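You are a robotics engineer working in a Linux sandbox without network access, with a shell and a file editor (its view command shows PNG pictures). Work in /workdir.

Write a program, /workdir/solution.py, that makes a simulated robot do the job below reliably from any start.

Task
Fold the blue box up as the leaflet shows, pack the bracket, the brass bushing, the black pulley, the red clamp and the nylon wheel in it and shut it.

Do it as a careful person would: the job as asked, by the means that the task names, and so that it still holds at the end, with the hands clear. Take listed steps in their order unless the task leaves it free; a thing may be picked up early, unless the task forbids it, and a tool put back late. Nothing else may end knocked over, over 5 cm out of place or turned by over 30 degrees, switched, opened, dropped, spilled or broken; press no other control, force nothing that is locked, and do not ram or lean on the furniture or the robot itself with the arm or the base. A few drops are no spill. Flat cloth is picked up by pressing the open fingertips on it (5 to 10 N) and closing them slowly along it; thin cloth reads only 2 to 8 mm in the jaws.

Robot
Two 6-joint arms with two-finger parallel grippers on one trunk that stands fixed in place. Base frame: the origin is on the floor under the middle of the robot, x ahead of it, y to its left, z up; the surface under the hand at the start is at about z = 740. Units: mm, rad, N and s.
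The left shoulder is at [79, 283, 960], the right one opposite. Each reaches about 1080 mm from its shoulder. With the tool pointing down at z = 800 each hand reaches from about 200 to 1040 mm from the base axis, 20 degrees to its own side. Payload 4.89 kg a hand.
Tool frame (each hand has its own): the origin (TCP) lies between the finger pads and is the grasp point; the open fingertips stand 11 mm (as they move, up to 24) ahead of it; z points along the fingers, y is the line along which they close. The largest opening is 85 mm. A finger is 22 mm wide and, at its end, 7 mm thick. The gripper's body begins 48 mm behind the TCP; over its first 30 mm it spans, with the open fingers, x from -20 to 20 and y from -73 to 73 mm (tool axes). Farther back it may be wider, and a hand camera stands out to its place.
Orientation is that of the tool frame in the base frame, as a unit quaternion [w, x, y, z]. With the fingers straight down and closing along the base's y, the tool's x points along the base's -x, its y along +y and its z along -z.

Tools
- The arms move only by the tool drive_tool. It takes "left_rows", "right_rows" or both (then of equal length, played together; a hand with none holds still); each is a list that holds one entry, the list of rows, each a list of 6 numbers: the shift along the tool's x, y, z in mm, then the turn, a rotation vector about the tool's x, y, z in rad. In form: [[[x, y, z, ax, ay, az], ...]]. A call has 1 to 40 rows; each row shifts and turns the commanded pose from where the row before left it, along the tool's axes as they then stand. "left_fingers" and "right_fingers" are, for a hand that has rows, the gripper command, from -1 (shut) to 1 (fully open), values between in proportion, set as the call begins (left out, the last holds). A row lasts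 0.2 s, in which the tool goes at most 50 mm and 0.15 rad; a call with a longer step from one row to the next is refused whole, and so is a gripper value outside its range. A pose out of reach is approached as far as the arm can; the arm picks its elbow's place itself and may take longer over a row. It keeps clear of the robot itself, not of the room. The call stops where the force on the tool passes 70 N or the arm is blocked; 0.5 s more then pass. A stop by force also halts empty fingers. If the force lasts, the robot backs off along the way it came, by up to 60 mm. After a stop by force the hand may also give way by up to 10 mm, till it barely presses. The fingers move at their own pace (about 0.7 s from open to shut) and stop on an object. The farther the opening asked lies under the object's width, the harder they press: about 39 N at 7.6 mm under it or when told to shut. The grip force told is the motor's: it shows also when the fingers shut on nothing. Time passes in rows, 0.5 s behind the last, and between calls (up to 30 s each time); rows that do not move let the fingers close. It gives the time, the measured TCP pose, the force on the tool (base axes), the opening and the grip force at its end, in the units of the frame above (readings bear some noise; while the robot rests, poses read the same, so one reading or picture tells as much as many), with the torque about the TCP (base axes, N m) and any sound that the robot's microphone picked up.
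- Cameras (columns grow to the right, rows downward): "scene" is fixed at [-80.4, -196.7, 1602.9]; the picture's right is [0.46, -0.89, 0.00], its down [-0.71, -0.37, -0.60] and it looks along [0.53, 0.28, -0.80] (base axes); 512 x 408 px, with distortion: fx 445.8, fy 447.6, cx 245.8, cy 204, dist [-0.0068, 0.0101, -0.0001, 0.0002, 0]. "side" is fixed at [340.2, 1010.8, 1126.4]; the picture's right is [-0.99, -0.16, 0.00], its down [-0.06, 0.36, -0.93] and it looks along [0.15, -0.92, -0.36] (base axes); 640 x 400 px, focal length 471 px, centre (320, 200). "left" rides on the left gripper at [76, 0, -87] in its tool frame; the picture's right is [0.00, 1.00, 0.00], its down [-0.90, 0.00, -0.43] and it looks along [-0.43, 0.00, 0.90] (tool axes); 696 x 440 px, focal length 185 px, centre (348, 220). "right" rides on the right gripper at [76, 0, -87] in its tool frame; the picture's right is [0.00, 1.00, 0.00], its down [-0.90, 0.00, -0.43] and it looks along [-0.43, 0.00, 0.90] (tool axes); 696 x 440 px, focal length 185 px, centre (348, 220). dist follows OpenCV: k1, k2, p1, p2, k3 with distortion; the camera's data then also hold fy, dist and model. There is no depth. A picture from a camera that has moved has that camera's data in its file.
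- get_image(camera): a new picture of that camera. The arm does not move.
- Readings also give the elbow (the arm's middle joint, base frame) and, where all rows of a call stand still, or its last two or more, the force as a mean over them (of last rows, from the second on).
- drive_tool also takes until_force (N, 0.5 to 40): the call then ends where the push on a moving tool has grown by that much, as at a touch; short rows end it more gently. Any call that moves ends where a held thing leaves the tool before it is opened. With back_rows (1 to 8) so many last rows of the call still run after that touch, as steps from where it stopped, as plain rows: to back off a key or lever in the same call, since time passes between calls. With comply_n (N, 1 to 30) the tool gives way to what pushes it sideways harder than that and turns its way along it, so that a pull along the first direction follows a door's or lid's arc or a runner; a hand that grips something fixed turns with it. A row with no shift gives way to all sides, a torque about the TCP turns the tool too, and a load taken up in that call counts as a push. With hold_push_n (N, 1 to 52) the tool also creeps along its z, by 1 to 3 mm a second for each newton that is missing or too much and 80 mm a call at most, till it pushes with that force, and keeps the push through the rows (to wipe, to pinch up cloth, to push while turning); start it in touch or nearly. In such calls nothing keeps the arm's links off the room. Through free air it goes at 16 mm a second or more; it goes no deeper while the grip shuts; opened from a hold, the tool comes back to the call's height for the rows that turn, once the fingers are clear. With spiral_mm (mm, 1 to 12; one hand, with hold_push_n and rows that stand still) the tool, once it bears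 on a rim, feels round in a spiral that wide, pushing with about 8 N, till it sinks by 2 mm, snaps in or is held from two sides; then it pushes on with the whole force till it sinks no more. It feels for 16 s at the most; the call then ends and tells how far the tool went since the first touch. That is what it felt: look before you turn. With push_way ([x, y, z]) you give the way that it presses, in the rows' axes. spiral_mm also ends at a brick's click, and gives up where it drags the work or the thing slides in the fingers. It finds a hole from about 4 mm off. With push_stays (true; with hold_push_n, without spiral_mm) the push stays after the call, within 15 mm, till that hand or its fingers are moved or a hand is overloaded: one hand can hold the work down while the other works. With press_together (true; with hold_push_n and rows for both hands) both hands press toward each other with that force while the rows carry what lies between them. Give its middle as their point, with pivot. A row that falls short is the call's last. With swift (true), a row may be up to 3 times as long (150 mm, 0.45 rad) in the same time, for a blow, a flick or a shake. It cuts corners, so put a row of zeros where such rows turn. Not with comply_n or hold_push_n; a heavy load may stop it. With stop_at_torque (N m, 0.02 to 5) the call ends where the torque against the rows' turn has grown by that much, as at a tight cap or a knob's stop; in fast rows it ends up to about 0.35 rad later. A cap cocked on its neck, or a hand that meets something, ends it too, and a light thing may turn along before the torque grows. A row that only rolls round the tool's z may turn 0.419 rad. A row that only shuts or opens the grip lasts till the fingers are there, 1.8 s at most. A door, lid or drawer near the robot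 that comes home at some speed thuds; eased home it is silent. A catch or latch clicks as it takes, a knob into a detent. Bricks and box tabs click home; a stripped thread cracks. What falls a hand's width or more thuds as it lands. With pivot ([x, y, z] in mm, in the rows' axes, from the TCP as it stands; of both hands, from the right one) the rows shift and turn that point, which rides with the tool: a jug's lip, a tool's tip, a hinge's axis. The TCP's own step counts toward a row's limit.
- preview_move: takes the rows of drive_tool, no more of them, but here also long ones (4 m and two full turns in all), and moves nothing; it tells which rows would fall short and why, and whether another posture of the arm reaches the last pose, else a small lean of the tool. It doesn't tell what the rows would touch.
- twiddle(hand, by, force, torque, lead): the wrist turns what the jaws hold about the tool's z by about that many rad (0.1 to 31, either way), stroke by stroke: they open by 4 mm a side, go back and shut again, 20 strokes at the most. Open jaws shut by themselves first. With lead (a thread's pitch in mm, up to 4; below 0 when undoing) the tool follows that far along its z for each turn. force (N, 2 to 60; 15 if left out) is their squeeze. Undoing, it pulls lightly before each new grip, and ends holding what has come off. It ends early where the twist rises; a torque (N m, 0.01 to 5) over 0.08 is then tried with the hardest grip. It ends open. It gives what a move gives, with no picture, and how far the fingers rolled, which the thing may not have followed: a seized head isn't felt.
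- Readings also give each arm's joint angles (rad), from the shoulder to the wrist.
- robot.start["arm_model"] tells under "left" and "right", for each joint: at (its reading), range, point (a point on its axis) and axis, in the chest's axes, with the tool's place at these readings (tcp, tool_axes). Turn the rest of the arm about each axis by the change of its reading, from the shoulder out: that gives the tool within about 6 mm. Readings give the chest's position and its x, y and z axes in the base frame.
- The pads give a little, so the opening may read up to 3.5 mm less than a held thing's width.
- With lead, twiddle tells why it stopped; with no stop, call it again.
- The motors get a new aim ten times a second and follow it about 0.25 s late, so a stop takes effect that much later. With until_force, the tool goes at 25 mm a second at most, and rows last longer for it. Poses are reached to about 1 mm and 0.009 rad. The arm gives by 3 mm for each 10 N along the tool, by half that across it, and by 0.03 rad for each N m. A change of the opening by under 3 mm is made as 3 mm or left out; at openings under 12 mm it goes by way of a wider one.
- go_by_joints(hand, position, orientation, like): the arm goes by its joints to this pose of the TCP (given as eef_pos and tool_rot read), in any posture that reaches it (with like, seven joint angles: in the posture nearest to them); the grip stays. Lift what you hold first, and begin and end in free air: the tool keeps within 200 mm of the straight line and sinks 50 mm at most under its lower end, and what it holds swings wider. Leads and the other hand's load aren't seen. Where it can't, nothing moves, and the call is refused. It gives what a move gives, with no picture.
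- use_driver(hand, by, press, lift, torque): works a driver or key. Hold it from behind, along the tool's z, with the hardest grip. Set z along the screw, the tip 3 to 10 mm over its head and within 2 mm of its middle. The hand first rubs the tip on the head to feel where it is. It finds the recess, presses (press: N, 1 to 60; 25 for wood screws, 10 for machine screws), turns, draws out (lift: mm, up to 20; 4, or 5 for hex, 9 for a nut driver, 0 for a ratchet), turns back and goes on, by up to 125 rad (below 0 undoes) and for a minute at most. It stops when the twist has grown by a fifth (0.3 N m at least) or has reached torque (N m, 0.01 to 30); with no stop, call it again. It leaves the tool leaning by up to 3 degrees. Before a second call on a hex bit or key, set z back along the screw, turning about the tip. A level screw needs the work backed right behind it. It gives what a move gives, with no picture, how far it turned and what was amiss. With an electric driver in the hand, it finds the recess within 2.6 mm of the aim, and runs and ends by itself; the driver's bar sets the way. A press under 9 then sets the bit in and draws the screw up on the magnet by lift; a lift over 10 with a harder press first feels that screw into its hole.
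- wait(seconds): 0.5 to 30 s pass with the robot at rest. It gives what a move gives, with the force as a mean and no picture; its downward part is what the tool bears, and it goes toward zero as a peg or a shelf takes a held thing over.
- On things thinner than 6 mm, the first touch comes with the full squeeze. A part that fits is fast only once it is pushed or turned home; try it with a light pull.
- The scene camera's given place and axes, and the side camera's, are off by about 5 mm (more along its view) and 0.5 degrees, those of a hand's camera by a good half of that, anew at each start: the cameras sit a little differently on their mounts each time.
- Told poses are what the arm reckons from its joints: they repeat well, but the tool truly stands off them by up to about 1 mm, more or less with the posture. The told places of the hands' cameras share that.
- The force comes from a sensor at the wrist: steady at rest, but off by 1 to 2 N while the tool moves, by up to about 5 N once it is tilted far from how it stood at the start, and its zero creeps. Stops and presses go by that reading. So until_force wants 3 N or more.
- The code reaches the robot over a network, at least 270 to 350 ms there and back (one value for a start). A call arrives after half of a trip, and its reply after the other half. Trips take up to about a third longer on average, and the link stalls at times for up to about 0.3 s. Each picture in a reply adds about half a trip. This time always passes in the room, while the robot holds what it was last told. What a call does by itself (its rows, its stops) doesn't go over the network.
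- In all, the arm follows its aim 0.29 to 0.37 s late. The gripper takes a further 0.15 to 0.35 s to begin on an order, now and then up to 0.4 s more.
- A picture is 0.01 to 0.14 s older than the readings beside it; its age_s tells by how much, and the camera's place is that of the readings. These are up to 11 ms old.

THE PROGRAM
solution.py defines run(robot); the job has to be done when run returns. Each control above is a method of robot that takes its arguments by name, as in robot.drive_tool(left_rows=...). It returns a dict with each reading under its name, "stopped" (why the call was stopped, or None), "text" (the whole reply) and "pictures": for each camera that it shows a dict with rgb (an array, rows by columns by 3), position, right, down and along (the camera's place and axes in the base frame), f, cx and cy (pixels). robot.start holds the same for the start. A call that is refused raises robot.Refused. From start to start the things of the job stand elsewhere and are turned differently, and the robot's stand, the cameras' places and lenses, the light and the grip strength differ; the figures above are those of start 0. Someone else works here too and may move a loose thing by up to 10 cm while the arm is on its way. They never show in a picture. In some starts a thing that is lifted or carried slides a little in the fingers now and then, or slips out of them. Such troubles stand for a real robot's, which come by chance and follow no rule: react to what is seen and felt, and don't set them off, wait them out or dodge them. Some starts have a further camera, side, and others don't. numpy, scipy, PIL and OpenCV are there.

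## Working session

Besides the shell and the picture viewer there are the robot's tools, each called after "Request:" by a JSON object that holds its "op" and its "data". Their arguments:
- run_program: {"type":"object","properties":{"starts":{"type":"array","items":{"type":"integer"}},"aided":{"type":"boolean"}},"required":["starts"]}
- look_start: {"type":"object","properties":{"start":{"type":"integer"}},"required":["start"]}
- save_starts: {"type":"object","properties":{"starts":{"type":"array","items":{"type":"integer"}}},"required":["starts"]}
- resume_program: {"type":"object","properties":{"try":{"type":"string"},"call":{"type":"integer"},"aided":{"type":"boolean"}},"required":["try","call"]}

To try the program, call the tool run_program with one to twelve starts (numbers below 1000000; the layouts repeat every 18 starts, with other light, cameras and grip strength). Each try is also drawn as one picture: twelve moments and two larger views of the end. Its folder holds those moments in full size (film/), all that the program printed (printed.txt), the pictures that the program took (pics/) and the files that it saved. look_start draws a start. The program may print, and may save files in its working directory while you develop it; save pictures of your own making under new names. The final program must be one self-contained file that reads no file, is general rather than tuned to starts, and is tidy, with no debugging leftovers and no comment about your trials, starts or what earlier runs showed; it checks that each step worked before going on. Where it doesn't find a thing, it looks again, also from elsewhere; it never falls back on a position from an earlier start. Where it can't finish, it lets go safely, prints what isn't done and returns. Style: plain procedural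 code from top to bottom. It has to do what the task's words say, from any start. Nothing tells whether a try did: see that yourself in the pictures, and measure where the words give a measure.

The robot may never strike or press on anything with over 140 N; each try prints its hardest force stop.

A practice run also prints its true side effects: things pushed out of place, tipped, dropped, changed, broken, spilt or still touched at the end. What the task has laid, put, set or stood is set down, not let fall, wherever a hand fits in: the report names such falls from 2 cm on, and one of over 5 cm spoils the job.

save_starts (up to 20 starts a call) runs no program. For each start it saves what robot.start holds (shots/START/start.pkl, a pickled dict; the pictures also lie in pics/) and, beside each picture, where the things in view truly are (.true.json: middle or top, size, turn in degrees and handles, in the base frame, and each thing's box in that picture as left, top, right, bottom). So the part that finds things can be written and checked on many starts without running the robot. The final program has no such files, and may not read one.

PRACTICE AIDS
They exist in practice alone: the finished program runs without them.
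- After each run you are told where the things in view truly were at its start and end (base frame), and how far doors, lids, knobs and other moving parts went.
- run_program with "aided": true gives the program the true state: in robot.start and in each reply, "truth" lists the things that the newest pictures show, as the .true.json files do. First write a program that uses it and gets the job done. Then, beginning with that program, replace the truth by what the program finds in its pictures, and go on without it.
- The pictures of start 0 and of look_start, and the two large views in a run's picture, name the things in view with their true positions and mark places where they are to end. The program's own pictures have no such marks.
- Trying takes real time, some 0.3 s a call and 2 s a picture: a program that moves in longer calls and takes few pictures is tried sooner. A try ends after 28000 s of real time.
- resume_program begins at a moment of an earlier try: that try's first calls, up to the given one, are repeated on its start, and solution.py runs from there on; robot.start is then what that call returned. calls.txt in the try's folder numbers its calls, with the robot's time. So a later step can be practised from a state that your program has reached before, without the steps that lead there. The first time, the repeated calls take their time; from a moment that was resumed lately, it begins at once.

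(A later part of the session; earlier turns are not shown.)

Request:
{"op": "run_program", "data": {"starts": [2043,2044,2045,2046,2047,2048,2049,2050,2051]}}

```text
start 2043: the program ran to its end; ended at 985 s after 358 calls; force stops 0; side effects: none; picture: runs/099_start2043/film.png
truly, at the start (base frame, mm): blue box middle [410.0, 106.0, 741.0], turned 0.0 degrees; bracket middle [498.0, -163.0, 749.0], turned 109.0 degrees; blue box inside top [410.0, 108.0, 743.0], turned 0.0 degrees; brass bushing middle [222.0, -127.0, 750.0], turned 120.0 degrees; black pulley middle [338.0, -347.0, 749.0], turned -83.0 degrees; red clamp middle [564.0, -247.0, 749.0], turned 65.0 degrees; nylon wheel middle [371.0, -175.0, 750.0], turned -57.0 degrees; blue box right side middle [526.0, 107.0, 741.0], turned to 0.0 degrees (shut 90.0, open 0.0); blue box right back ear middle [525.0, 218.0, 741.0], turned to 0.0 degrees (shut 90.0, open 0.0); box leaflet middle [735.0, 21.0, 873.0], turned -101.0 degrees; blue box right front ear middle [527.0, -5.0, 741.0], turned to -0.0 degrees (shut 90.0, open 0.0); blue box back wall middle [409.0, 218.0, 741.0], turned to -0.0 degrees (shut 90.0, open 0.0); blue box front wall middle [411.0, -5.0, 741.0], turned to -0.0 degrees (shut 90.0, open 0.0); blue box right lid wing middle [515.0, 328.0, 741.0], turned to 0.0 degrees (shut 90.0, open 0.0); blue box wall top middle [411.0, -33.0, 741.0], turned to -0.0 degrees (shut 90.0, open 0.0); blue box inner wall middle [411.0, -60.0, 741.0], turned to 0.0 degrees (shut 90.0, open 0.0)
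truly, at the end (base frame, mm): blue box middle [436.0, 70.0, 741.0], turned -20.0 degrees; bracket middle [403.0, 116.0, 752.0], turned 160.0 degrees; blue box inside top [437.0, 71.0, 743.0], turned -20.0 degrees; brass bushing middle [450.0, 99.0, 753.0], turned 121.0 degrees; black pulley middle [495.0, 82.0, 752.0], turned -81.0 degrees; red clamp middle [395.0, 55.0, 752.0], turned -19.0 degrees; nylon wheel middle [461.0, 31.0, 753.0], turned -57.0 degrees; bronze half nut middle [518.0, 528.0, 761.0], turned -90.0 degrees; black thumb nut middle [470.0, 528.0, 754.0], turned -90.0 degrees; bronze half nut middle [518.0, 588.0, 761.0], turned -90.0 degrees; green work shirt middle [535.0, -644.0, 781.0], its own corners (two of the hem, then the upper outer ends) [[399.0, -600.0, 742.0], [535.0, -626.0, 741.0], [449.0, -720.0, 743.0], [465.0, -565.0, 741.0]], the middle of its top edge [674.0, -653.0, 749.0], 13% lying open; black thumb nut middle [470.0, 588.0, 754.0], turned -90.0 degrees; wing lock screw middle [518.0, 648.0, 766.0], turned -90.0 degrees; short lead screw middle [568.0, 618.0, 763.0], turned 180.0 degrees; brass thumb nut middle [470.0, 648.0, 754.0], turned -90.0 degrees; long lead screw middle [614.0, 618.0, 763.0], turned 180.0 degrees
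truly, parts that move: blue box right side turns from 90 (shut) to 0 (open) degrees: 0 at the start, 0 to 149.8 on the way, 91 at the end; blue box right back ear turns from 90 (shut) to 0 (open) degrees: 0 at the start, -40.8 to 162.3 on the way, 92.3 at the end; blue box right front ear turns from 90 (shut) to 0 (open) degrees: -0 at the start, -40.9 to 155.2 on the way, 89.6 at the end; blue box back wall turns from 90 (shut) to 0 (open) degrees: -0 at the start, -0 to 90.6 on the way, 87.6 at the end; blue box front wall turns from 90 (shut) to 0 (open) degrees: -0 at the start, -0 to 91.1 on the way, 89.4 at the end; blue box right lid wing turns from 90 (shut) to 0 (open) degrees: 0 at the start, 0 to 158.9 on the way, 94 at the end; blue box wall top turns from 90 (shut) to 0 (open) degrees: -0 at the start, -0 to 98.8 on the way, 89 at the end; blue box inner wall turns from 90 (shut) to 0 (open) degrees: 0 at the start, 0 to 108.5 on the way, 90.2 at the end
The box is folded, packed and shut.

start 2044: the program ran to its end; ended at 1066 s after 392 calls; force stops 0; side effects: none; picture: runs/099_start2044/film.png
truly, at the start (base frame, mm): blue box middle [464.0, 230.0, 741.0], turned 29.0 degrees; bracket middle [423.0, -68.0, 749.0], turned -111.0 degrees; blue box inside top [464.0, 231.0, 743.0], turned 29.0 degrees; brass bushing middle [653.0, -149.0, 750.0], turned -109.0 degrees; black pulley middle [352.0, -165.0, 749.0], turned -113.0 degrees; red clamp middle [696.0, -88.0, 749.0], turned 130.0 degrees; nylon wheel middle [490.0, -217.0, 750.0], turned -98.0 degrees; blue box front wall middle [518.0, 133.0, 741.0], turned to -0.0 degrees (shut 90.0, open 0.0); blue box wall top middle [532.0, 108.0, 741.0], turned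 to -0.0 degrees (shut 90.0, open 0.0); blue box inner wall middle [545.0, 84.0, 741.0], turned to -0.0 degrees (shut 90.0, open 0.0); blue box right front ear middle [620.0, 188.0, 741.0], turned to -0.0 degrees (shut 90.0, open 0.0); blue box right side middle [566.0, 286.0, 741.0], turned to 0.0 degrees (shut 90.0, open 0.0); blue box left front ear middle [417.0, 75.0, 741.0], turned to -0.0 degrees (shut 90.0, open 0.0); blue box left side middle [363.0, 174.0, 741.0], turned to 0.0 degrees (shut 90.0, open 0.0); box leaflet middle [783.0, 259.0, 873.0], turned -82.0 degrees; blue box back wall middle [411.0, 327.0, 741.0], turned to -0.0 degrees (shut 90.0, open 0.0)
truly, at the end (base frame, mm): blue box middle [503.0, 32.0, 741.0], turned 1.0 degrees; bracket middle [455.0, 65.0, 752.0], turned -179.0 degrees; blue box inside top [503.0, 34.0, 743.0], turned 1.0 degrees; brass bushing middle [505.0, 65.0, 753.0], turned -111.0 degrees; black pulley middle [552.0, 67.0, 752.0], turned -112.0 degrees; red clamp middle [470.0, 4.0, 752.0], turned -179.0 degrees; nylon wheel middle [539.0, 5.0, 753.0], turned -97.0 degrees; green work shirt middle [635.0, -494.0, 781.0], its own corners (two of the hem, then the upper outer ends) [[499.0, -450.0, 742.0], [635.0, -476.0, 741.0], [549.0, -570.0, 743.0], [565.0, -415.0, 741.0]], the middle of its top edge [774.0, -503.0, 749.0], 13% lying open; black thumb nut middle [570.0, 678.0, 754.0], turned -90.0 degrees; bronze half nut middle [618.0, 678.0, 761.0], turned -90.0 degrees; black thumb nut middle [570.0, 738.0, 754.0], turned -90.0 degrees; bronze half nut middle [618.0, 738.0, 761.0], turned -90.0 degrees; brass thumb nut middle [570.0, 798.0, 754.0], turned -90.0 degrees
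truly, parts that move: blue box front wall turns from 90 (shut) to 0 (open) degrees: -0 at the start, -0.1 to 90.9 on the way, 89.4 at the end; blue box wall top turns from 90 (shut) to 0 (open) degrees: -0 at the start, -0 to 98.4 on the way, 89.6 at the end; blue box inner wall turns from 90 (shut) to 0 (open) degrees: -0 at the start, -0 to 107.4 on the way, 89.5 at the end; blue box right front ear turns from 90 (shut) to 0 (open) degrees: -0 at the start, -42 to 152.6 on the way, 89.6 at the end; blue box right side turns from 90 (shut) to 0 (open) degrees: 0 at the start, 0 to 150 on the way, 90.2 at the end; blue box left front ear turns from 90 (shut) to 0 (open) degrees: -0 at the start, -49.4 to 153.2 on the way, 89.6 at the end; blue box left side turns from 90 (shut) to 0 (open) degrees: 0 at the start, 0 to 151.9 on the way, 90.3 at the end; blue box back wall turns from 90 (shut) to 0 (open) degrees: -0 at the start, -0.1 to 90.6 on the way, 87.8 at the end
While getting ready: the bracket is not in the fingers
The box is folded, packed and shut.

start 2045: the program ran to its end; ended at 982 s after 357 calls; force stops 0; side effects: none; picture: runs/099_start2045/film.png
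truly, at the start (base frame, mm): blue box middle [536.0, 22.0, 741.0], turned 4.0 degrees; bracket middle [365.0, -305.0, 749.0], turned -146.0 degrees; blue box inside top [535.0, 23.0, 743.0], turned 4.0 degrees; brass bushing middle [690.0, -301.0, 750.0], turned 30.0 degrees; black pulley middle [384.0, -219.0, 749.0], turned 117.0 degrees; red clamp middle [632.0, -262.0, 749.0], turned -92.0 degrees; nylon wheel middle [469.0, -275.0, 750.0], turned -34.0 degrees; blue box right side middle [651.0, 30.0, 741.0], turned to 0.0 degrees (shut 90.0, open 0.0); box leaflet middle [797.0, 156.0, 873.0], turned -93.0 degrees; blue box right front ear middle [660.0, -82.0, 741.0], turned to -0.0 degrees (shut 90.0, open 0.0); green work shirt middle [635.0, -644.0, 781.0], its own corners (two of the hem, then the upper outer ends) [[499.0, -600.0, 742.0], [635.0, -626.0, 741.0], [549.0, -720.0, 743.0], [565.0, -565.0, 741.0]], the middle of its top edge [774.0, -653.0, 749.0], 13% lying open; blue box right back ear middle [643.0, 141.0, 741.0], turned to 0.0 degrees (shut 90.0, open 0.0); blue box front wall middle [544.0, -89.0, 741.0], turned to -0.0 degrees (shut 90.0, open 0.0); blue box wall top middle [546.0, -117.0, 741.0], turned to -0.0 degrees (shut 90.0, open 0.0); blue box back wall middle [527.0, 133.0, 741.0], turned to -0.0 degrees (shut 90.0, open 0.0); blue box inner wall middle [548.0, -144.0, 741.0], turned to -0.0 degrees (shut 90.0, open 0.0)
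truly, at the end (base frame, mm): blue box middle [490.0, 23.0, 741.0], turned -5.0 degrees; bracket middle [436.0, 62.0, 752.0], turned 175.0 degrees; blue box inside top [490.0, 25.0, 743.0], turned -5.0 degrees; brass bushing middle [495.0, 57.0, 753.0], turned 34.0 degrees; black pulley middle [542.0, 52.0, 752.0], turned 129.0 degrees; red clamp middle [453.0, -1.0, 752.0], turned -6.0 degrees; nylon wheel middle [520.0, -8.0, 753.0], turned -29.0 degrees; black thumb nut middle [570.0, 528.0, 754.0], turned -90.0 degrees; bronze half nut middle [618.0, 528.0, 761.0], turned -90.0 degrees; black thumb nut middle [570.0, 588.0, 754.0], turned -90.0 degrees; bronze half nut middle [618.0, 588.0, 761.0], turned -90.0 degrees; green work shirt middle [635.0, -644.0, 781.0], its own corners (two of the hem, then the upper outer ends) [[499.0, -600.0, 742.0], [635.0, -626.0, 741.0], [549.0, -720.0, 743.0], [565.0, -565.0, 741.0]], the middle of its top edge [774.0, -653.0, 749.0], 13% lying open; brass thumb nut middle [570.0, 648.0, 754.0], turned -90.0 degrees; wing lock screw middle [618.0, 648.0, 766.0], turned -90.0 degrees; short lead screw middle [668.0, 618.0, 763.0], turned 180.0 degrees; long lead screw middle [714.0, 618.0, 763.0], turned 180.0 degrees
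truly, parts that move: blue box right side turns from 90 (shut) to 0 (open) degrees: 0 at the start, 0 to 151.4 on the way, 90.7 at the end; blue box right front ear turns from 90 (shut) to 0 (open) degrees: -0 at the start, -47.2 to 153.2 on the way, 89.6 at the end; blue box right back ear turns from 90 (shut) to 0 (open) degrees: 0 at the start, -47.2 to 156.4 on the way, 90.1 at the end; blue box front wall turns from 90 (shut) to 0 (open) degrees: -0 at the start, -0.1 to 91 on the way, 89.4 at the end; blue box wall top turns from 90 (shut) to 0 (open) degrees: -0 at the start, -0 to 98.7 on the way, 90.5 at the end; blue box back wall turns from 90 (shut) to 0 (open) degrees: -0 at the start, -0 to 90.6 on the way, 87.8 at the end; blue box inner wall turns from 90 (shut) to 0 (open) degrees: -0 at the start, -0 to 107.2 on the way, 88.7 at the end; blue box lid flap turns from 90 (shut) to 0 (open) degrees: 0 at the start, -1.2 to 123.4 on the way, 85.7 at the end
While packing the black pulley: the black pulley is not in the fingers
The box is folded, packed and shut.

start 2046: the program ran to its end; ended at 1041 s after 369 calls; force stops 0; side effects: none; picture: runs/099_start2046/film.png
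truly, at the start (base frame, mm): blue box middle [494.0, 215.0, 741.0], turned -32.0 degrees; bracket middle [442.0, -41.0, 749.0], turned -5.0 degrees; blue box inside top [495.0, 216.0, 743.0], turned -32.0 degrees; brass bushing middle [639.0, -48.0, 750.0], turned 17.0 degrees; black pulley middle [518.0, -153.0, 749.0], turned 36.0 degrees; red clamp middle [362.0, -99.0, 749.0], turned -172.0 degrees; nylon wheel middle [643.0, 31.0, 750.0], turned 7.0 degrees; blue box lid middle [608.0, 400.0, 741.0], turned to 0.0 degrees (shut 90.0, open 0.0); blue box right lid wing middle [700.0, 347.0, 741.0], turned to 0.0 degrees (shut 90.0, open 0.0); blue box back wall middle [552.0, 309.0, 741.0], turned to -0.0 degrees (shut 90.0, open 0.0); blue box lid flap middle [661.0, 486.0, 741.0], turned to 0.0 degrees (shut 90.0, open 0.0); blue box right back ear middle [651.0, 248.0, 741.0], turned to 0.0 degrees (shut 90.0, open 0.0); blue box left lid wing middle [519.0, 458.0, 741.0], turned to 0.0 degrees (shut 90.0, open 0.0); blue box left back ear middle [453.0, 370.0, 741.0], turned to 0.0 degrees (shut 90.0, open 0.0); box leaflet middle [852.0, 208.0, 873.0], turned -88.0 degrees; blue box right side middle [593.0, 154.0, 741.0], turned to 0.0 degrees (shut 90.0, open 0.0)
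truly, at the end (base frame, mm): blue box middle [478.0, 163.0, 741.0], turned -19.0 degrees; bracket middle [443.0, 207.0, 752.0], turned -19.0 degrees; blue box inside top [479.0, 164.0, 743.0], turned -19.0 degrees; brass bushing middle [490.0, 192.0, 753.0], turned 18.0 degrees; black pulley middle [534.0, 177.0, 752.0], turned 37.0 degrees; red clamp middle [434.0, 147.0, 752.0], turned 161.0 degrees; nylon wheel middle [500.0, 121.0, 753.0], turned 6.0 degrees; green work shirt middle [635.0, -494.0, 781.0], its own corners (two of the hem, then the upper outer ends) [[499.0, -450.0, 742.0], [635.0, -476.0, 741.0], [549.0, -571.0, 743.0], [565.0, -415.0, 741.0]], the middle of its top edge [774.0, -503.0, 749.0], 13% lying open; black thumb nut middle [570.0, 678.0, 754.0], turned -90.0 degrees; bronze half nut middle [618.0, 678.0, 761.0], turned -90.0 degrees; blue box left back ear middle [444.0, 262.0, 766.0], turned to 91.1 degrees (shut 90.0, open 0.0); blue box back wall middle [506.0, 246.0, 766.0], turned to 87.5 degrees (shut 90.0, open 0.0); black thumb nut middle [570.0, 738.0, 754.0], turned -90.0 degrees; bronze half nut middle [618.0, 738.0, 761.0], turned -90.0 degrees; blue box right back ear middle [565.0, 221.0, 766.0], turned to 91.0 degrees (shut 90.0, open 0.0); blue box lid middle [480.0, 170.0, 792.0], turned to 91.6 degrees (shut 90.0, open 0.0)
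truly, parts that move: blue box lid turns from 90 (shut) to 0 (open) degrees: 0 at the start, -1.3 to 91.6 on the way, 91.6 at the end; blue box right lid wing turns from 90 (shut) to 0 (open) degrees: 0 at the start, 0 to 161.1 on the way, 95.4 at the end; blue box back wall turns from 90 (shut) to 0 (open) degrees: -0 at the start, -0 to 90.6 on the way, 87.5 at the end; blue box lid flap turns from 90 (shut) to 0 (open) degrees: 0 at the start, -1.4 to 128.3 on the way, 87.9 at the end; blue box right back ear turns from 90 (shut) to 0 (open) degrees: 0 at the start, -51.1 to 158.3 on the way, 91 at the end; blue box left lid wing turns from 90 (shut) to 0 (open) degrees: 0 at the start, 0 to 159.2 on the way, 94.2 at the end; blue box left back ear turns from 90 (shut) to 0 (open) degrees: 0 at the start, -52.1 to 161.2 on the way, 91.1 at the end; blue box right side turns from 90 (shut) to 0 (open) degrees: 0 at the start, 0 to 152.5 on the way, 89.8 at the end
While packing the nylon wheel: the nylon wheel is not in the fingers
The box is folded, packed and shut.

start 2047: the program ran to its end; ended at 1043 s after 382 calls; force stops 0; side effects: none; picture: runs/099_start2047/film.png
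truly, at the start (base frame, mm): blue box middle [449.0, 175.0, 741.0], turned 14.0 degrees; bracket middle [452.0, -129.0, 749.0], turned 154.0 degrees; blue box inside top [448.0, 177.0, 743.0], turned 14.0 degrees; brass bushing middle [468.0, -199.0, 750.0], turned 43.0 degrees; black pulley middle [555.0, -49.0, 749.0], turned 86.0 degrees; red clamp middle [380.0, -75.0, 749.0], turned -17.0 degrees; nylon wheel middle [662.0, 22.0, 750.0], turned 71.0 degrees; box leaflet middle [852.0, 127.0, 873.0], turned -95.0 degrees; blue box right back ear middle [535.0, 310.0, 741.0], turned to 0.0 degrees (shut 90.0, open 0.0); blue box right side middle [562.0, 203.0, 741.0], turned to 0.0 degrees (shut 90.0, open 0.0); green work shirt middle [635.0, -544.0, 781.0], its own corners (two of the hem, then the upper outer ends) [[499.0, -500.0, 742.0], [635.0, -526.0, 741.0], [549.0, -621.0, 743.0], [565.0, -465.0, 741.0]], the middle of its top edge [774.0, -553.0, 749.0], 13% lying open; blue box right lid wing middle [499.0, 414.0, 741.0], turned to 0.0 degrees (shut 90.0, open 0.0); blue box right front ear middle [588.0, 93.0, 741.0], turned to -0.0 degrees (shut 90.0, open 0.0); blue box inner wall middle [488.0, 13.0, 741.0], turned to -0.0 degrees (shut 90.0, open 0.0); blue box back wall middle [422.0, 283.0, 741.0], turned to -0.0 degrees (shut 90.0, open 0.0); blue box wall top middle [482.0, 40.0, 741.0], turned to -0.0 degrees (shut 90.0, open 0.0)
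truly, at the end (base frame, mm): blue box middle [486.0, 156.0, 741.0], turned -10.0 degrees; bracket middle [444.0, 197.0, 752.0], turned 169.0 degrees; blue box inside top [487.0, 158.0, 743.0], turned -10.0 degrees; brass bushing middle [495.0, 188.0, 753.0], turned 42.0 degrees; black pulley middle [541.0, 180.0, 752.0], turned 85.0 degrees; red clamp middle [445.0, 132.0, 752.0], turned -10.0 degrees; nylon wheel middle [516.0, 119.0, 753.0], turned 70.0 degrees; green work shirt middle [635.0, -544.0, 781.0], its own corners (two of the hem, then the upper outer ends) [[499.0, -500.0, 742.0], [635.0, -526.0, 741.0], [549.0, -621.0, 743.0], [565.0, -465.0, 741.0]], the middle of its top edge [774.0, -553.0, 749.0], 13% lying open; black thumb nut middle [570.0, 628.0, 754.0], turned -90.0 degrees; bronze half nut middle [618.0, 628.0, 761.0], turned -90.0 degrees; black thumb nut middle [570.0, 688.0, 754.0], turned -90.0 degrees; bronze half nut middle [618.0, 688.0, 761.0], turned -90.0 degrees; blue box left back ear middle [439.0, 249.0, 765.0], turned to 92.0 degrees (shut 90.0, open 0.0); blue box back wall middle [502.0, 242.0, 766.0], turned to 87.7 degrees (shut 90.0, open 0.0); brass thumb nut middle [570.0, 748.0, 754.0], turned -90.0 degrees; wing lock screw middle [618.0, 748.0, 766.0], turned -90.0 degrees
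truly, parts that move: blue box right back ear turns from 90 (shut) to 0 (open) degrees: 0 at the start, -42.1 to 162.6 on the way, 92.8 at the end; blue box right side turns from 90 (shut) to 0 (open) degrees: 0 at the start, 0 to 150 on the way, 91 at the end; blue box right lid wing turns from 90 (shut) to 0 (open) degrees: 0 at the start, 0 to 161.5 on the way, 95.5 at the end; blue box right front ear turns from 90 (shut) to 0 (open) degrees: -0 at the start, -42.2 to 155.4 on the way, 89.6 at the end; blue box inner wall turns from 90 (shut) to 0 (open) degrees: -0 at the start, -0 to 107.5 on the way, 89.3 at the end; blue box back wall turns from 90 (shut) to 0 (open) degrees: -0 at the start, -0 to 90.6 on the way, 87.7 at the end; blue box wall top turns from 90 (shut) to 0 (open) degrees: -0 at the start, -0 to 98.8 on the way, 89.9 at the end; blue box lid turns from 90 (shut) to 0 (open) degrees: 0 at the start, -1.7 to 93.1 on the way, 93.1 at the end
While packing the red clamp: stopped in row 8 (right hand): the held thing left the tool; the commanded pose is now the measured one
The box is folded, packed and shut.

start 2048: the program ran to its end; ended at 1213 s after 457 calls; force stops 0; side effects: none; picture: runs/099_start2048/film.png
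truly, at the start (base frame, mm): blue box middle [496.0, 172.0, 741.0], turned 31.0 degrees; bracket middle [623.0, -171.0, 749.0], turned 126.0 degrees; blue box inside top [495.0, 174.0, 743.0], turned 31.0 degrees; brass bushing middle [531.0, -102.0, 750.0], turned 6.0 degrees; black pulley middle [465.0, -81.0, 749.0], turned 65.0 degrees; red clamp middle [699.0, -61.0, 749.0], turned -93.0 degrees; nylon wheel middle [638.0, -45.0, 750.0], turned 27.0 degrees; box leaflet middle [848.0, 123.0, 873.0], turned -85.0 degrees; blue box right side middle [596.0, 231.0, 741.0], turned to 0.0 degrees (shut 90.0, open 0.0); blue box right front ear middle [653.0, 134.0, 741.0], turned to -0.0 degrees (shut 90.0, open 0.0); blue box right back ear middle [540.0, 326.0, 741.0], turned to 0.0 degrees (shut 90.0, open 0.0); blue box front wall middle [553.0, 76.0, 741.0], turned to -0.0 degrees (shut 90.0, open 0.0); blue box wall top middle [567.0, 52.0, 741.0], turned to -0.0 degrees (shut 90.0, open 0.0); blue box inner wall middle [581.0, 29.0, 741.0], turned to -0.0 degrees (shut 90.0, open 0.0); blue box back wall middle [439.0, 268.0, 741.0], turned to -0.0 degrees (shut 90.0, open 0.0); green work shirt middle [685.0, -544.0, 781.0], its own corners (two of the hem, then the upper outer ends) [[549.0, -500.0, 742.0], [685.0, -526.0, 741.0], [599.0, -621.0, 743.0], [615.0, -465.0, 741.0]], the middle of its top edge [824.0, -553.0, 749.0], 13% lying open
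truly, at the end (base frame, mm): blue box middle [525.0, 133.0, 741.0], turned -8.0 degrees; bracket middle [481.0, 172.0, 752.0], turned 172.0 degrees; blue box inside top [525.0, 135.0, 743.0], turned -8.0 degrees; brass bushing middle [531.0, 165.0, 753.0], turned 15.0 degrees; black pulley middle [578.0, 156.0, 752.0], turned 67.0 degrees; red clamp middle [485.0, 108.0, 752.0], turned -98.0 degrees; nylon wheel middle [554.0, 98.0, 753.0], turned 37.0 degrees; green work shirt middle [685.0, -544.0, 781.0], its own corners (two of the hem, then the upper outer ends) [[549.0, -500.0, 742.0], [685.0, -526.0, 741.0], [599.0, -621.0, 743.0], [615.0, -465.0, 741.0]], the middle of its top edge [824.0, -553.0, 749.0], 13% lying open; black thumb nut middle [620.0, 628.0, 754.0], turned -90.0 degrees; bronze half nut middle [668.0, 628.0, 761.0], turned -90.0 degrees; black thumb nut middle [620.0, 688.0, 754.0], turned -90.0 degrees; bronze half nut middle [668.0, 688.0, 761.0], turned -90.0 degrees; blue box left back ear middle [473.0, 224.0, 766.0], turned to 91.5 degrees (shut 90.0, open 0.0); blue box back wall middle [537.0, 220.0, 766.0], turned to 87.7 degrees (shut 90.0, open 0.0); wing lock screw middle [668.0, 748.0, 766.0], turned -90.0 degrees; blue box right back ear middle [600.0, 206.0, 766.0], turned to 90.6 degrees (shut 90.0, open 0.0)
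truly, parts that move: blue box right side turns from 90 (shut) to 0 (open) degrees: 0 at the start, 0 to 149.2 on the way, 89.7 at the end; blue box right front ear turns from 90 (shut) to 0 (open) degrees: -0 at the start, -38.6 to 153.1 on the way, 89.6 at the end; blue box right back ear turns from 90 (shut) to 0 (open) degrees: 0 at the start, -38.6 to 157 on the way, 90.6 at the end; blue box front wall turns from 90 (shut) to 0 (open) degrees: -0 at the start, -0 to 90.5 on the way, 89.4 at the end; blue box wall top turns from 90 (shut) to 0 (open) degrees: -0 at the start, -0 to 98.4 on the way, 89.5 at the end; blue box inner wall turns from 90 (shut) to 0 (open) degrees: -0 at the start, -0 to 108.2 on the way, 89.6 at the end; blue box back wall turns from 90 (shut) to 0 (open) degrees: -0 at the start, -0.1 to 90.6 on the way, 87.7 at the end; blue box left front ear turns from 90 (shut) to 0 (open) degrees: -0 at the start, -47.2 to 153 on the way, 89.6 at the end
While locking the front wall: the inner wall is caught on an ear
While packing the black pulley: stopped in row 3 (right hand): the held thing left the tool; the commanded pose is now the measured one
While packing the nylon wheel: the nylon wheel is not in the fingers
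The box is folded, packed and shut.

start 2049: the program ran to its end; ended at 982 s after 373 calls; force stops 0; side effects: none; picture: runs/099_start2049/film.png
truly, at the start (base frame, mm): blue box middle [442.0, 57.0, 741.0], turned 17.0 degrees; bracket middle [575.0, -322.0, 749.0], turned 100.0 degrees; blue box inside top [442.0, 59.0, 743.0], turned 17.0 degrees; brass bushing middle [402.0, -227.0, 750.0], turned 17.0 degrees; black pulley middle [431.0, -345.0, 749.0], turned 81.0 degrees; red clamp middle [679.0, -221.0, 749.0], turned -67.0 degrees; nylon wheel middle [592.0, -164.0, 750.0], turned -112.0 degrees; box leaflet middle [759.0, 108.0, 873.0], turned -91.0 degrees; blue box right front ear middle [586.0, -18.0, 741.0], turned to -0.0 degrees (shut 90.0, open 0.0); blue box right side middle [553.0, 90.0, 741.0], turned to 0.0 degrees (shut 90.0, open 0.0); blue box front wall middle [474.0, -50.0, 741.0], turned to -0.0 degrees (shut 90.0, open 0.0); blue box wall top middle [482.0, -76.0, 741.0], turned to -0.0 degrees (shut 90.0, open 0.0); blue box inner wall middle [490.0, -103.0, 741.0], turned to -0.0 degrees (shut 90.0, open 0.0); blue box right back ear middle [522.0, 196.0, 741.0], turned to 0.0 degrees (shut 90.0, open 0.0); blue box back wall middle [410.0, 164.0, 741.0], turned to -0.0 degrees (shut 90.0, open 0.0); green work shirt middle [635.0, -644.0, 781.0], its own corners (two of the hem, then the upper outer ends) [[499.0, -600.0, 742.0], [635.0, -626.0, 741.0], [549.0, -720.0, 743.0], [565.0, -565.0, 741.0]], the middle of its top edge [774.0, -653.0, 749.0], 13% lying open
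truly, at the end (base frame, mm): blue box middle [475.0, -12.0, 741.0], turned 1.0 degrees; bracket middle [426.0, 18.0, 752.0], turned -180.0 degrees; blue box inside top [475.0, -11.0, 743.0], turned 1.0 degrees; brass bushing middle [476.0, 18.0, 753.0], turned 23.0 degrees; black pulley middle [521.0, 19.0, 752.0], turned 81.0 degrees; red clamp middle [439.0, -43.0, 752.0], turned 1.0 degrees; nylon wheel middle [510.0, -42.0, 753.0], turned -133.0 degrees; black thumb nut middle [570.0, 528.0, 754.0], turned -90.0 degrees; bronze half nut middle [618.0, 528.0, 761.0], turned -90.0 degrees; black thumb nut middle [570.0, 588.0, 754.0], turned -90.0 degrees; bronze half nut middle [618.0, 588.0, 761.0], turned -90.0 degrees; brass thumb nut middle [570.0, 648.0, 754.0], turned -90.0 degrees; green work shirt middle [635.0, -644.0, 781.0], its own corners (two of the hem, then the upper outer ends) [[499.0, -600.0, 742.0], [635.0, -626.0, 741.0], [549.0, -720.0, 743.0], [565.0, -565.0, 741.0]], the middle of its top edge [774.0, -653.0, 749.0], 13% lying open; wing lock screw middle [618.0, 648.0, 766.0], turned -90.0 degrees; short lead screw middle [668.0, 618.0, 763.0], turned 180.0 degrees; long lead screw middle [714.0, 618.0, 763.0], turned 180.0 degrees
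truly, parts that move: blue box right front ear turns from 90 (shut) to 0 (open) degrees: -0 at the start, -31.2 to 153.3 on the way, 89.6 at the end; blue box right side turns from 90 (shut) to 0 (open) degrees: 0 at the start, 0 to 147.5 on the way, 90.1 at the end; blue box front wall turns from 90 (shut) to 0 (open) degrees: -0 at the start, -0.1 to 90.9 on the way, 89.4 at the end; blue box wall top turns from 90 (shut) to 0 (open) degrees: -0 at the start, -0 to 98.4 on the way, 89.6 at the end; blue box inner wall turns from 90 (shut) to 0 (open) degrees: -0 at the start, -0 to 107.6 on the way, 89.6 at the end; blue box right back ear turns from 90 (shut) to 0 (open) degrees: 0 at the start, -31.1 to 159.7 on the way, 91.1 at the end; blue box back wall turns from 90 (shut) to 0 (open) degrees: -0 at the start, -0 to 90.5 on the way, 87.7 at the end; blue box lid flap turns from 90 (shut) to 0 (open) degrees: 0 at the start, -1.2 to 125 on the way, 85.5 at the end
While packing the nylon wheel: the nylon wheel is not where it was
The box is folded, packed and shut.

start 2050: the program ran to its end; ended at 1044 s after 378 calls; force stops 0; side effects: none; picture: runs/099_start2050/film.png
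truly, at the start (base frame, mm): blue box middle [557.0, 245.0, 741.0], turned 3.0 degrees; bracket middle [569.0, -201.0, 749.0], turned -99.0 degrees; blue box inside top [557.0, 246.0, 743.0], turned 3.0 degrees; brass bushing middle [507.0, -24.0, 750.0], turned 36.0 degrees; black pulley middle [382.0, -3.0, 749.0], turned -119.0 degrees; red clamp middle [376.0, 161.0, 749.0], turned 64.0 degrees; nylon wheel middle [687.0, -38.0, 750.0], turned -130.0 degrees; box leaflet middle [789.0, 302.0, 873.0], turned -86.0 degrees; blue box right back ear middle [667.0, 362.0, 741.0], turned to 0.0 degrees (shut 90.0, open 0.0); blue box right lid wing middle [651.0, 471.0, 741.0], turned to 0.0 degrees (shut 90.0, open 0.0); blue box back wall middle [551.0, 356.0, 741.0], turned to 0.0 degrees (shut 90.0, open 0.0); blue box right side middle [673.0, 251.0, 741.0], turned to -0.0 degrees (shut 90.0, open 0.0); blue box lid middle [545.0, 462.0, 741.0], turned to 0.0 degrees (shut 90.0, open 0.0); blue box lid flap middle [540.0, 563.0, 741.0], turned to 0.0 degrees (shut 90.0, open 0.0); blue box left back ear middle [435.0, 349.0, 741.0], turned to 0.0 degrees (shut 90.0, open 0.0); blue box left lid wing middle [439.0, 459.0, 741.0], turned to 0.0 degrees (shut 90.0, open 0.0)
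truly, at the end (base frame, mm): blue box middle [499.0, 70.0, 741.0], turned -6.0 degrees; bracket middle [455.0, 107.0, 752.0], turned 174.0 degrees; blue box inside top [499.0, 71.0, 743.0], turned -6.0 degrees; brass bushing middle [505.0, 102.0, 753.0], turned 39.0 degrees; black pulley middle [552.0, 97.0, 752.0], turned -114.0 degrees; red clamp middle [460.0, 45.0, 752.0], turned -6.0 degrees; nylon wheel middle [531.0, 37.0, 753.0], turned -126.0 degrees; green work shirt middle [635.0, -494.0, 781.0], its own corners (two of the hem, then the upper outer ends) [[499.0, -450.0, 742.0], [635.0, -476.0, 741.0], [549.0, -571.0, 743.0], [565.0, -415.0, 741.0]], the middle of its top edge [774.0, -503.0, 749.0], 13% lying open; black thumb nut middle [570.0, 678.0, 754.0], turned -90.0 degrees; bronze half nut middle [618.0, 678.0, 761.0], turned -90.0 degrees; black thumb nut middle [570.0, 738.0, 754.0], turned -90.0 degrees; bronze half nut middle [618.0, 738.0, 761.0], turned -90.0 degrees; box leaflet middle [789.0, 302.0, 873.0], turned -86.0 degrees; brass thumb nut middle [570.0, 798.0, 754.0], turned -90.0 degrees
truly, parts that move: blue box right back ear turns from 90 (shut) to 0 (open) degrees: 0 at the start, -49.5 to 161 on the way, 92.2 at the end; blue box right lid wing turns from 90 (shut) to 0 (open) degrees: 0 at the start, 0 to 162.1 on the way, 96 at the end; blue box back wall turns from 90 (shut) to 0 (open) degrees: 0 at the start, 0 to 90.6 on the way, 87.6 at the end; blue box right side turns from 90 (shut) to 0 (open) degrees: -0 at the start, -0 to 152 on the way, 91.1 at the end; blue box lid turns from 90 (shut) to 0 (open) degrees: 0 at the start, -1.3 to 91.7 on the way, 91.7 at the end; blue box lid flap turns from 90 (shut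) to 0 (open) degrees: 0 at the start, -1 to 127.7 on the way, 87.9 at the end; blue box left back ear turns from 90 (shut) to 0 (open) degrees: 0 at the start, -57.7 to 162.5 on the way, 92.7 at the end; blue box left lid wing turns from 90 (shut) to 0 (open) degrees: 0 at the start, 0 to 159.2 on the way, 94.2 at the end
The box is folded, packed and shut.

start 2051: the program ran to its end; ended at 993 s after 362 calls; force stops 0; side effects: none; picture: runs/099_start2051/film.png
truly, at the start (base frame, mm): blue box middle [455.0, 244.0, 741.0], turned 15.0 degrees; bracket middle [349.0, -186.0, 749.0], turned -99.0 degrees; blue box inside top [455.0, 246.0, 743.0], turned 15.0 degrees; brass bushing middle [404.0, -1.0, 750.0], turned 32.0 degrees; black pulley middle [558.0, -135.0, 749.0], turned 73.0 degrees; red clamp middle [300.0, -25.0, 749.0], turned 94.0 degrees; nylon wheel middle [463.0, -43.0, 750.0], turned -6.0 degrees; blue box right side middle [567.0, 275.0, 741.0], turned to 0.0 degrees (shut 90.0, open 0.0); blue box right back ear middle [538.0, 382.0, 741.0], turned to 0.0 degrees (shut 90.0, open 0.0); blue box right front ear middle [597.0, 167.0, 741.0], turned to -0.0 degrees (shut 90.0, open 0.0); box leaflet middle [832.0, 143.0, 873.0], turned -108.0 degrees; blue box back wall middle [426.0, 352.0, 741.0], turned to -0.0 degrees (shut 90.0, open 0.0); blue box front wall middle [485.0, 137.0, 741.0], turned to -0.0 degrees (shut 90.0, open 0.0); blue box right lid wing middle [499.0, 485.0, 741.0], turned to 0.0 degrees (shut 90.0, open 0.0); blue box wall top middle [493.0, 110.0, 741.0], turned to -0.0 degrees (shut 90.0, open 0.0); blue box inner wall middle [500.0, 84.0, 741.0], turned to -0.0 degrees (shut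 90.0, open 0.0)
truly, at the end (base frame, mm): blue box middle [524.0, 142.0, 741.0], turned -2.0 degrees; bracket middle [477.0, 175.0, 752.0], turned 179.0 degrees; blue box inside top [524.0, 143.0, 743.0], turned -2.0 degrees; brass bushing middle [527.0, 173.0, 753.0], turned 29.0 degrees; black pulley middle [574.0, 171.0, 752.0], turned 72.0 degrees; red clamp middle [487.0, 114.0, 752.0], turned 177.0 degrees; nylon wheel middle [559.0, 111.0, 753.0], turned -8.0 degrees; green work shirt middle [585.0, -494.0, 781.0], its own corners (two of the hem, then the upper outer ends) [[449.0, -450.0, 742.0], [585.0, -476.0, 741.0], [499.0, -571.0, 743.0], [515.0, -415.0, 741.0]], the middle of its top edge [724.0, -503.0, 749.0], 13% lying open; black thumb nut middle [520.0, 678.0, 754.0], turned -90.0 degrees; bronze half nut middle [568.0, 678.0, 761.0], turned -90.0 degrees; black thumb nut middle [520.0, 738.0, 754.0], turned -90.0 degrees; bronze half nut middle [568.0, 738.0, 761.0], turned -90.0 degrees; blue box left back ear middle [463.0, 226.0, 766.0], turned to 91.7 degrees (shut 90.0, open 0.0); blue box back wall middle [527.0, 229.0, 766.0], turned to 87.6 degrees (shut 90.0, open 0.0); blue box right back ear middle [590.0, 222.0, 766.0], turned to 91.3 degrees (shut 90.0, open 0.0); short lead screw middle [618.0, 768.0, 763.0], turned 180.0 degrees
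truly, parts that move: blue box right side turns from 90 (shut) to 0 (open) degrees: 0 at the start, 0 to 151.1 on the way, 90.5 at the end; blue box right back ear turns from 90 (shut) to 0 (open) degrees: 0 at the start, -46.1 to 160 on the way, 91.3 at the end; blue box right front ear turns from 90 (shut) to 0 (open) degrees: -0 at the start, -46.2 to 153.2 on the way, 89.6 at the end; blue box back wall turns from 90 (shut) to 0 (open) degrees: -0 at the start, -0 to 90.6 on the way, 87.6 at the end; blue box front wall turns from 90 (shut) to 0 (open) degrees: -0 at the start, -0.1 to 90.9 on the way, 89.4 at the end; blue box right lid wing turns from 90 (shut) to 0 (open) degrees: 0 at the start, 0 to 161.7 on the way, 95.6 at the end; blue box wall top turns from 90 (shut) to 0 (open) degrees: -0 at the start, -0 to 98.6 on the way, 89.1 at the end; blue box inner wall turns from 90 (shut) to 0 (open) degrees: -0 at the start, -0 to 107.2 on the way, 90.1 at the end
The box is folded, packed and shut.
```

```bash
cd /workdir && ls runs/099_start2043/film; cat > tmp/ends.py <<'E'
import sys, glob, cv2, numpy as np
ims=[]
for r in sorted(glob.glob(f'runs/{sys.argv[1]}_*')):
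    p=sorted(glob.glob(r+'/pics/*_right.png'))[-1]
    im=cv2.imread(p)[20:320,148:548].copy(); cv2.putText(im,r[-4:],(5,22),0,.7,(0,0,255),2); ims.append(im)
while len(ims)%3: ims.append(ims[0]*0)
cv2.imwrite('tmp/o.png',np.vstack([np.hstack(ims[k:k+3]) for k in range(0,len(ims),3)]))
E
python tmp/ends.py 099
```

```text
00_0s.png
01_50s.png
02_74s.png
03_124s.png
04_160s.png
05_234s.png
06_302s.png
07_425s.png
08_533s.png
09_741s.png
10_868s.png
11_985s.png
```

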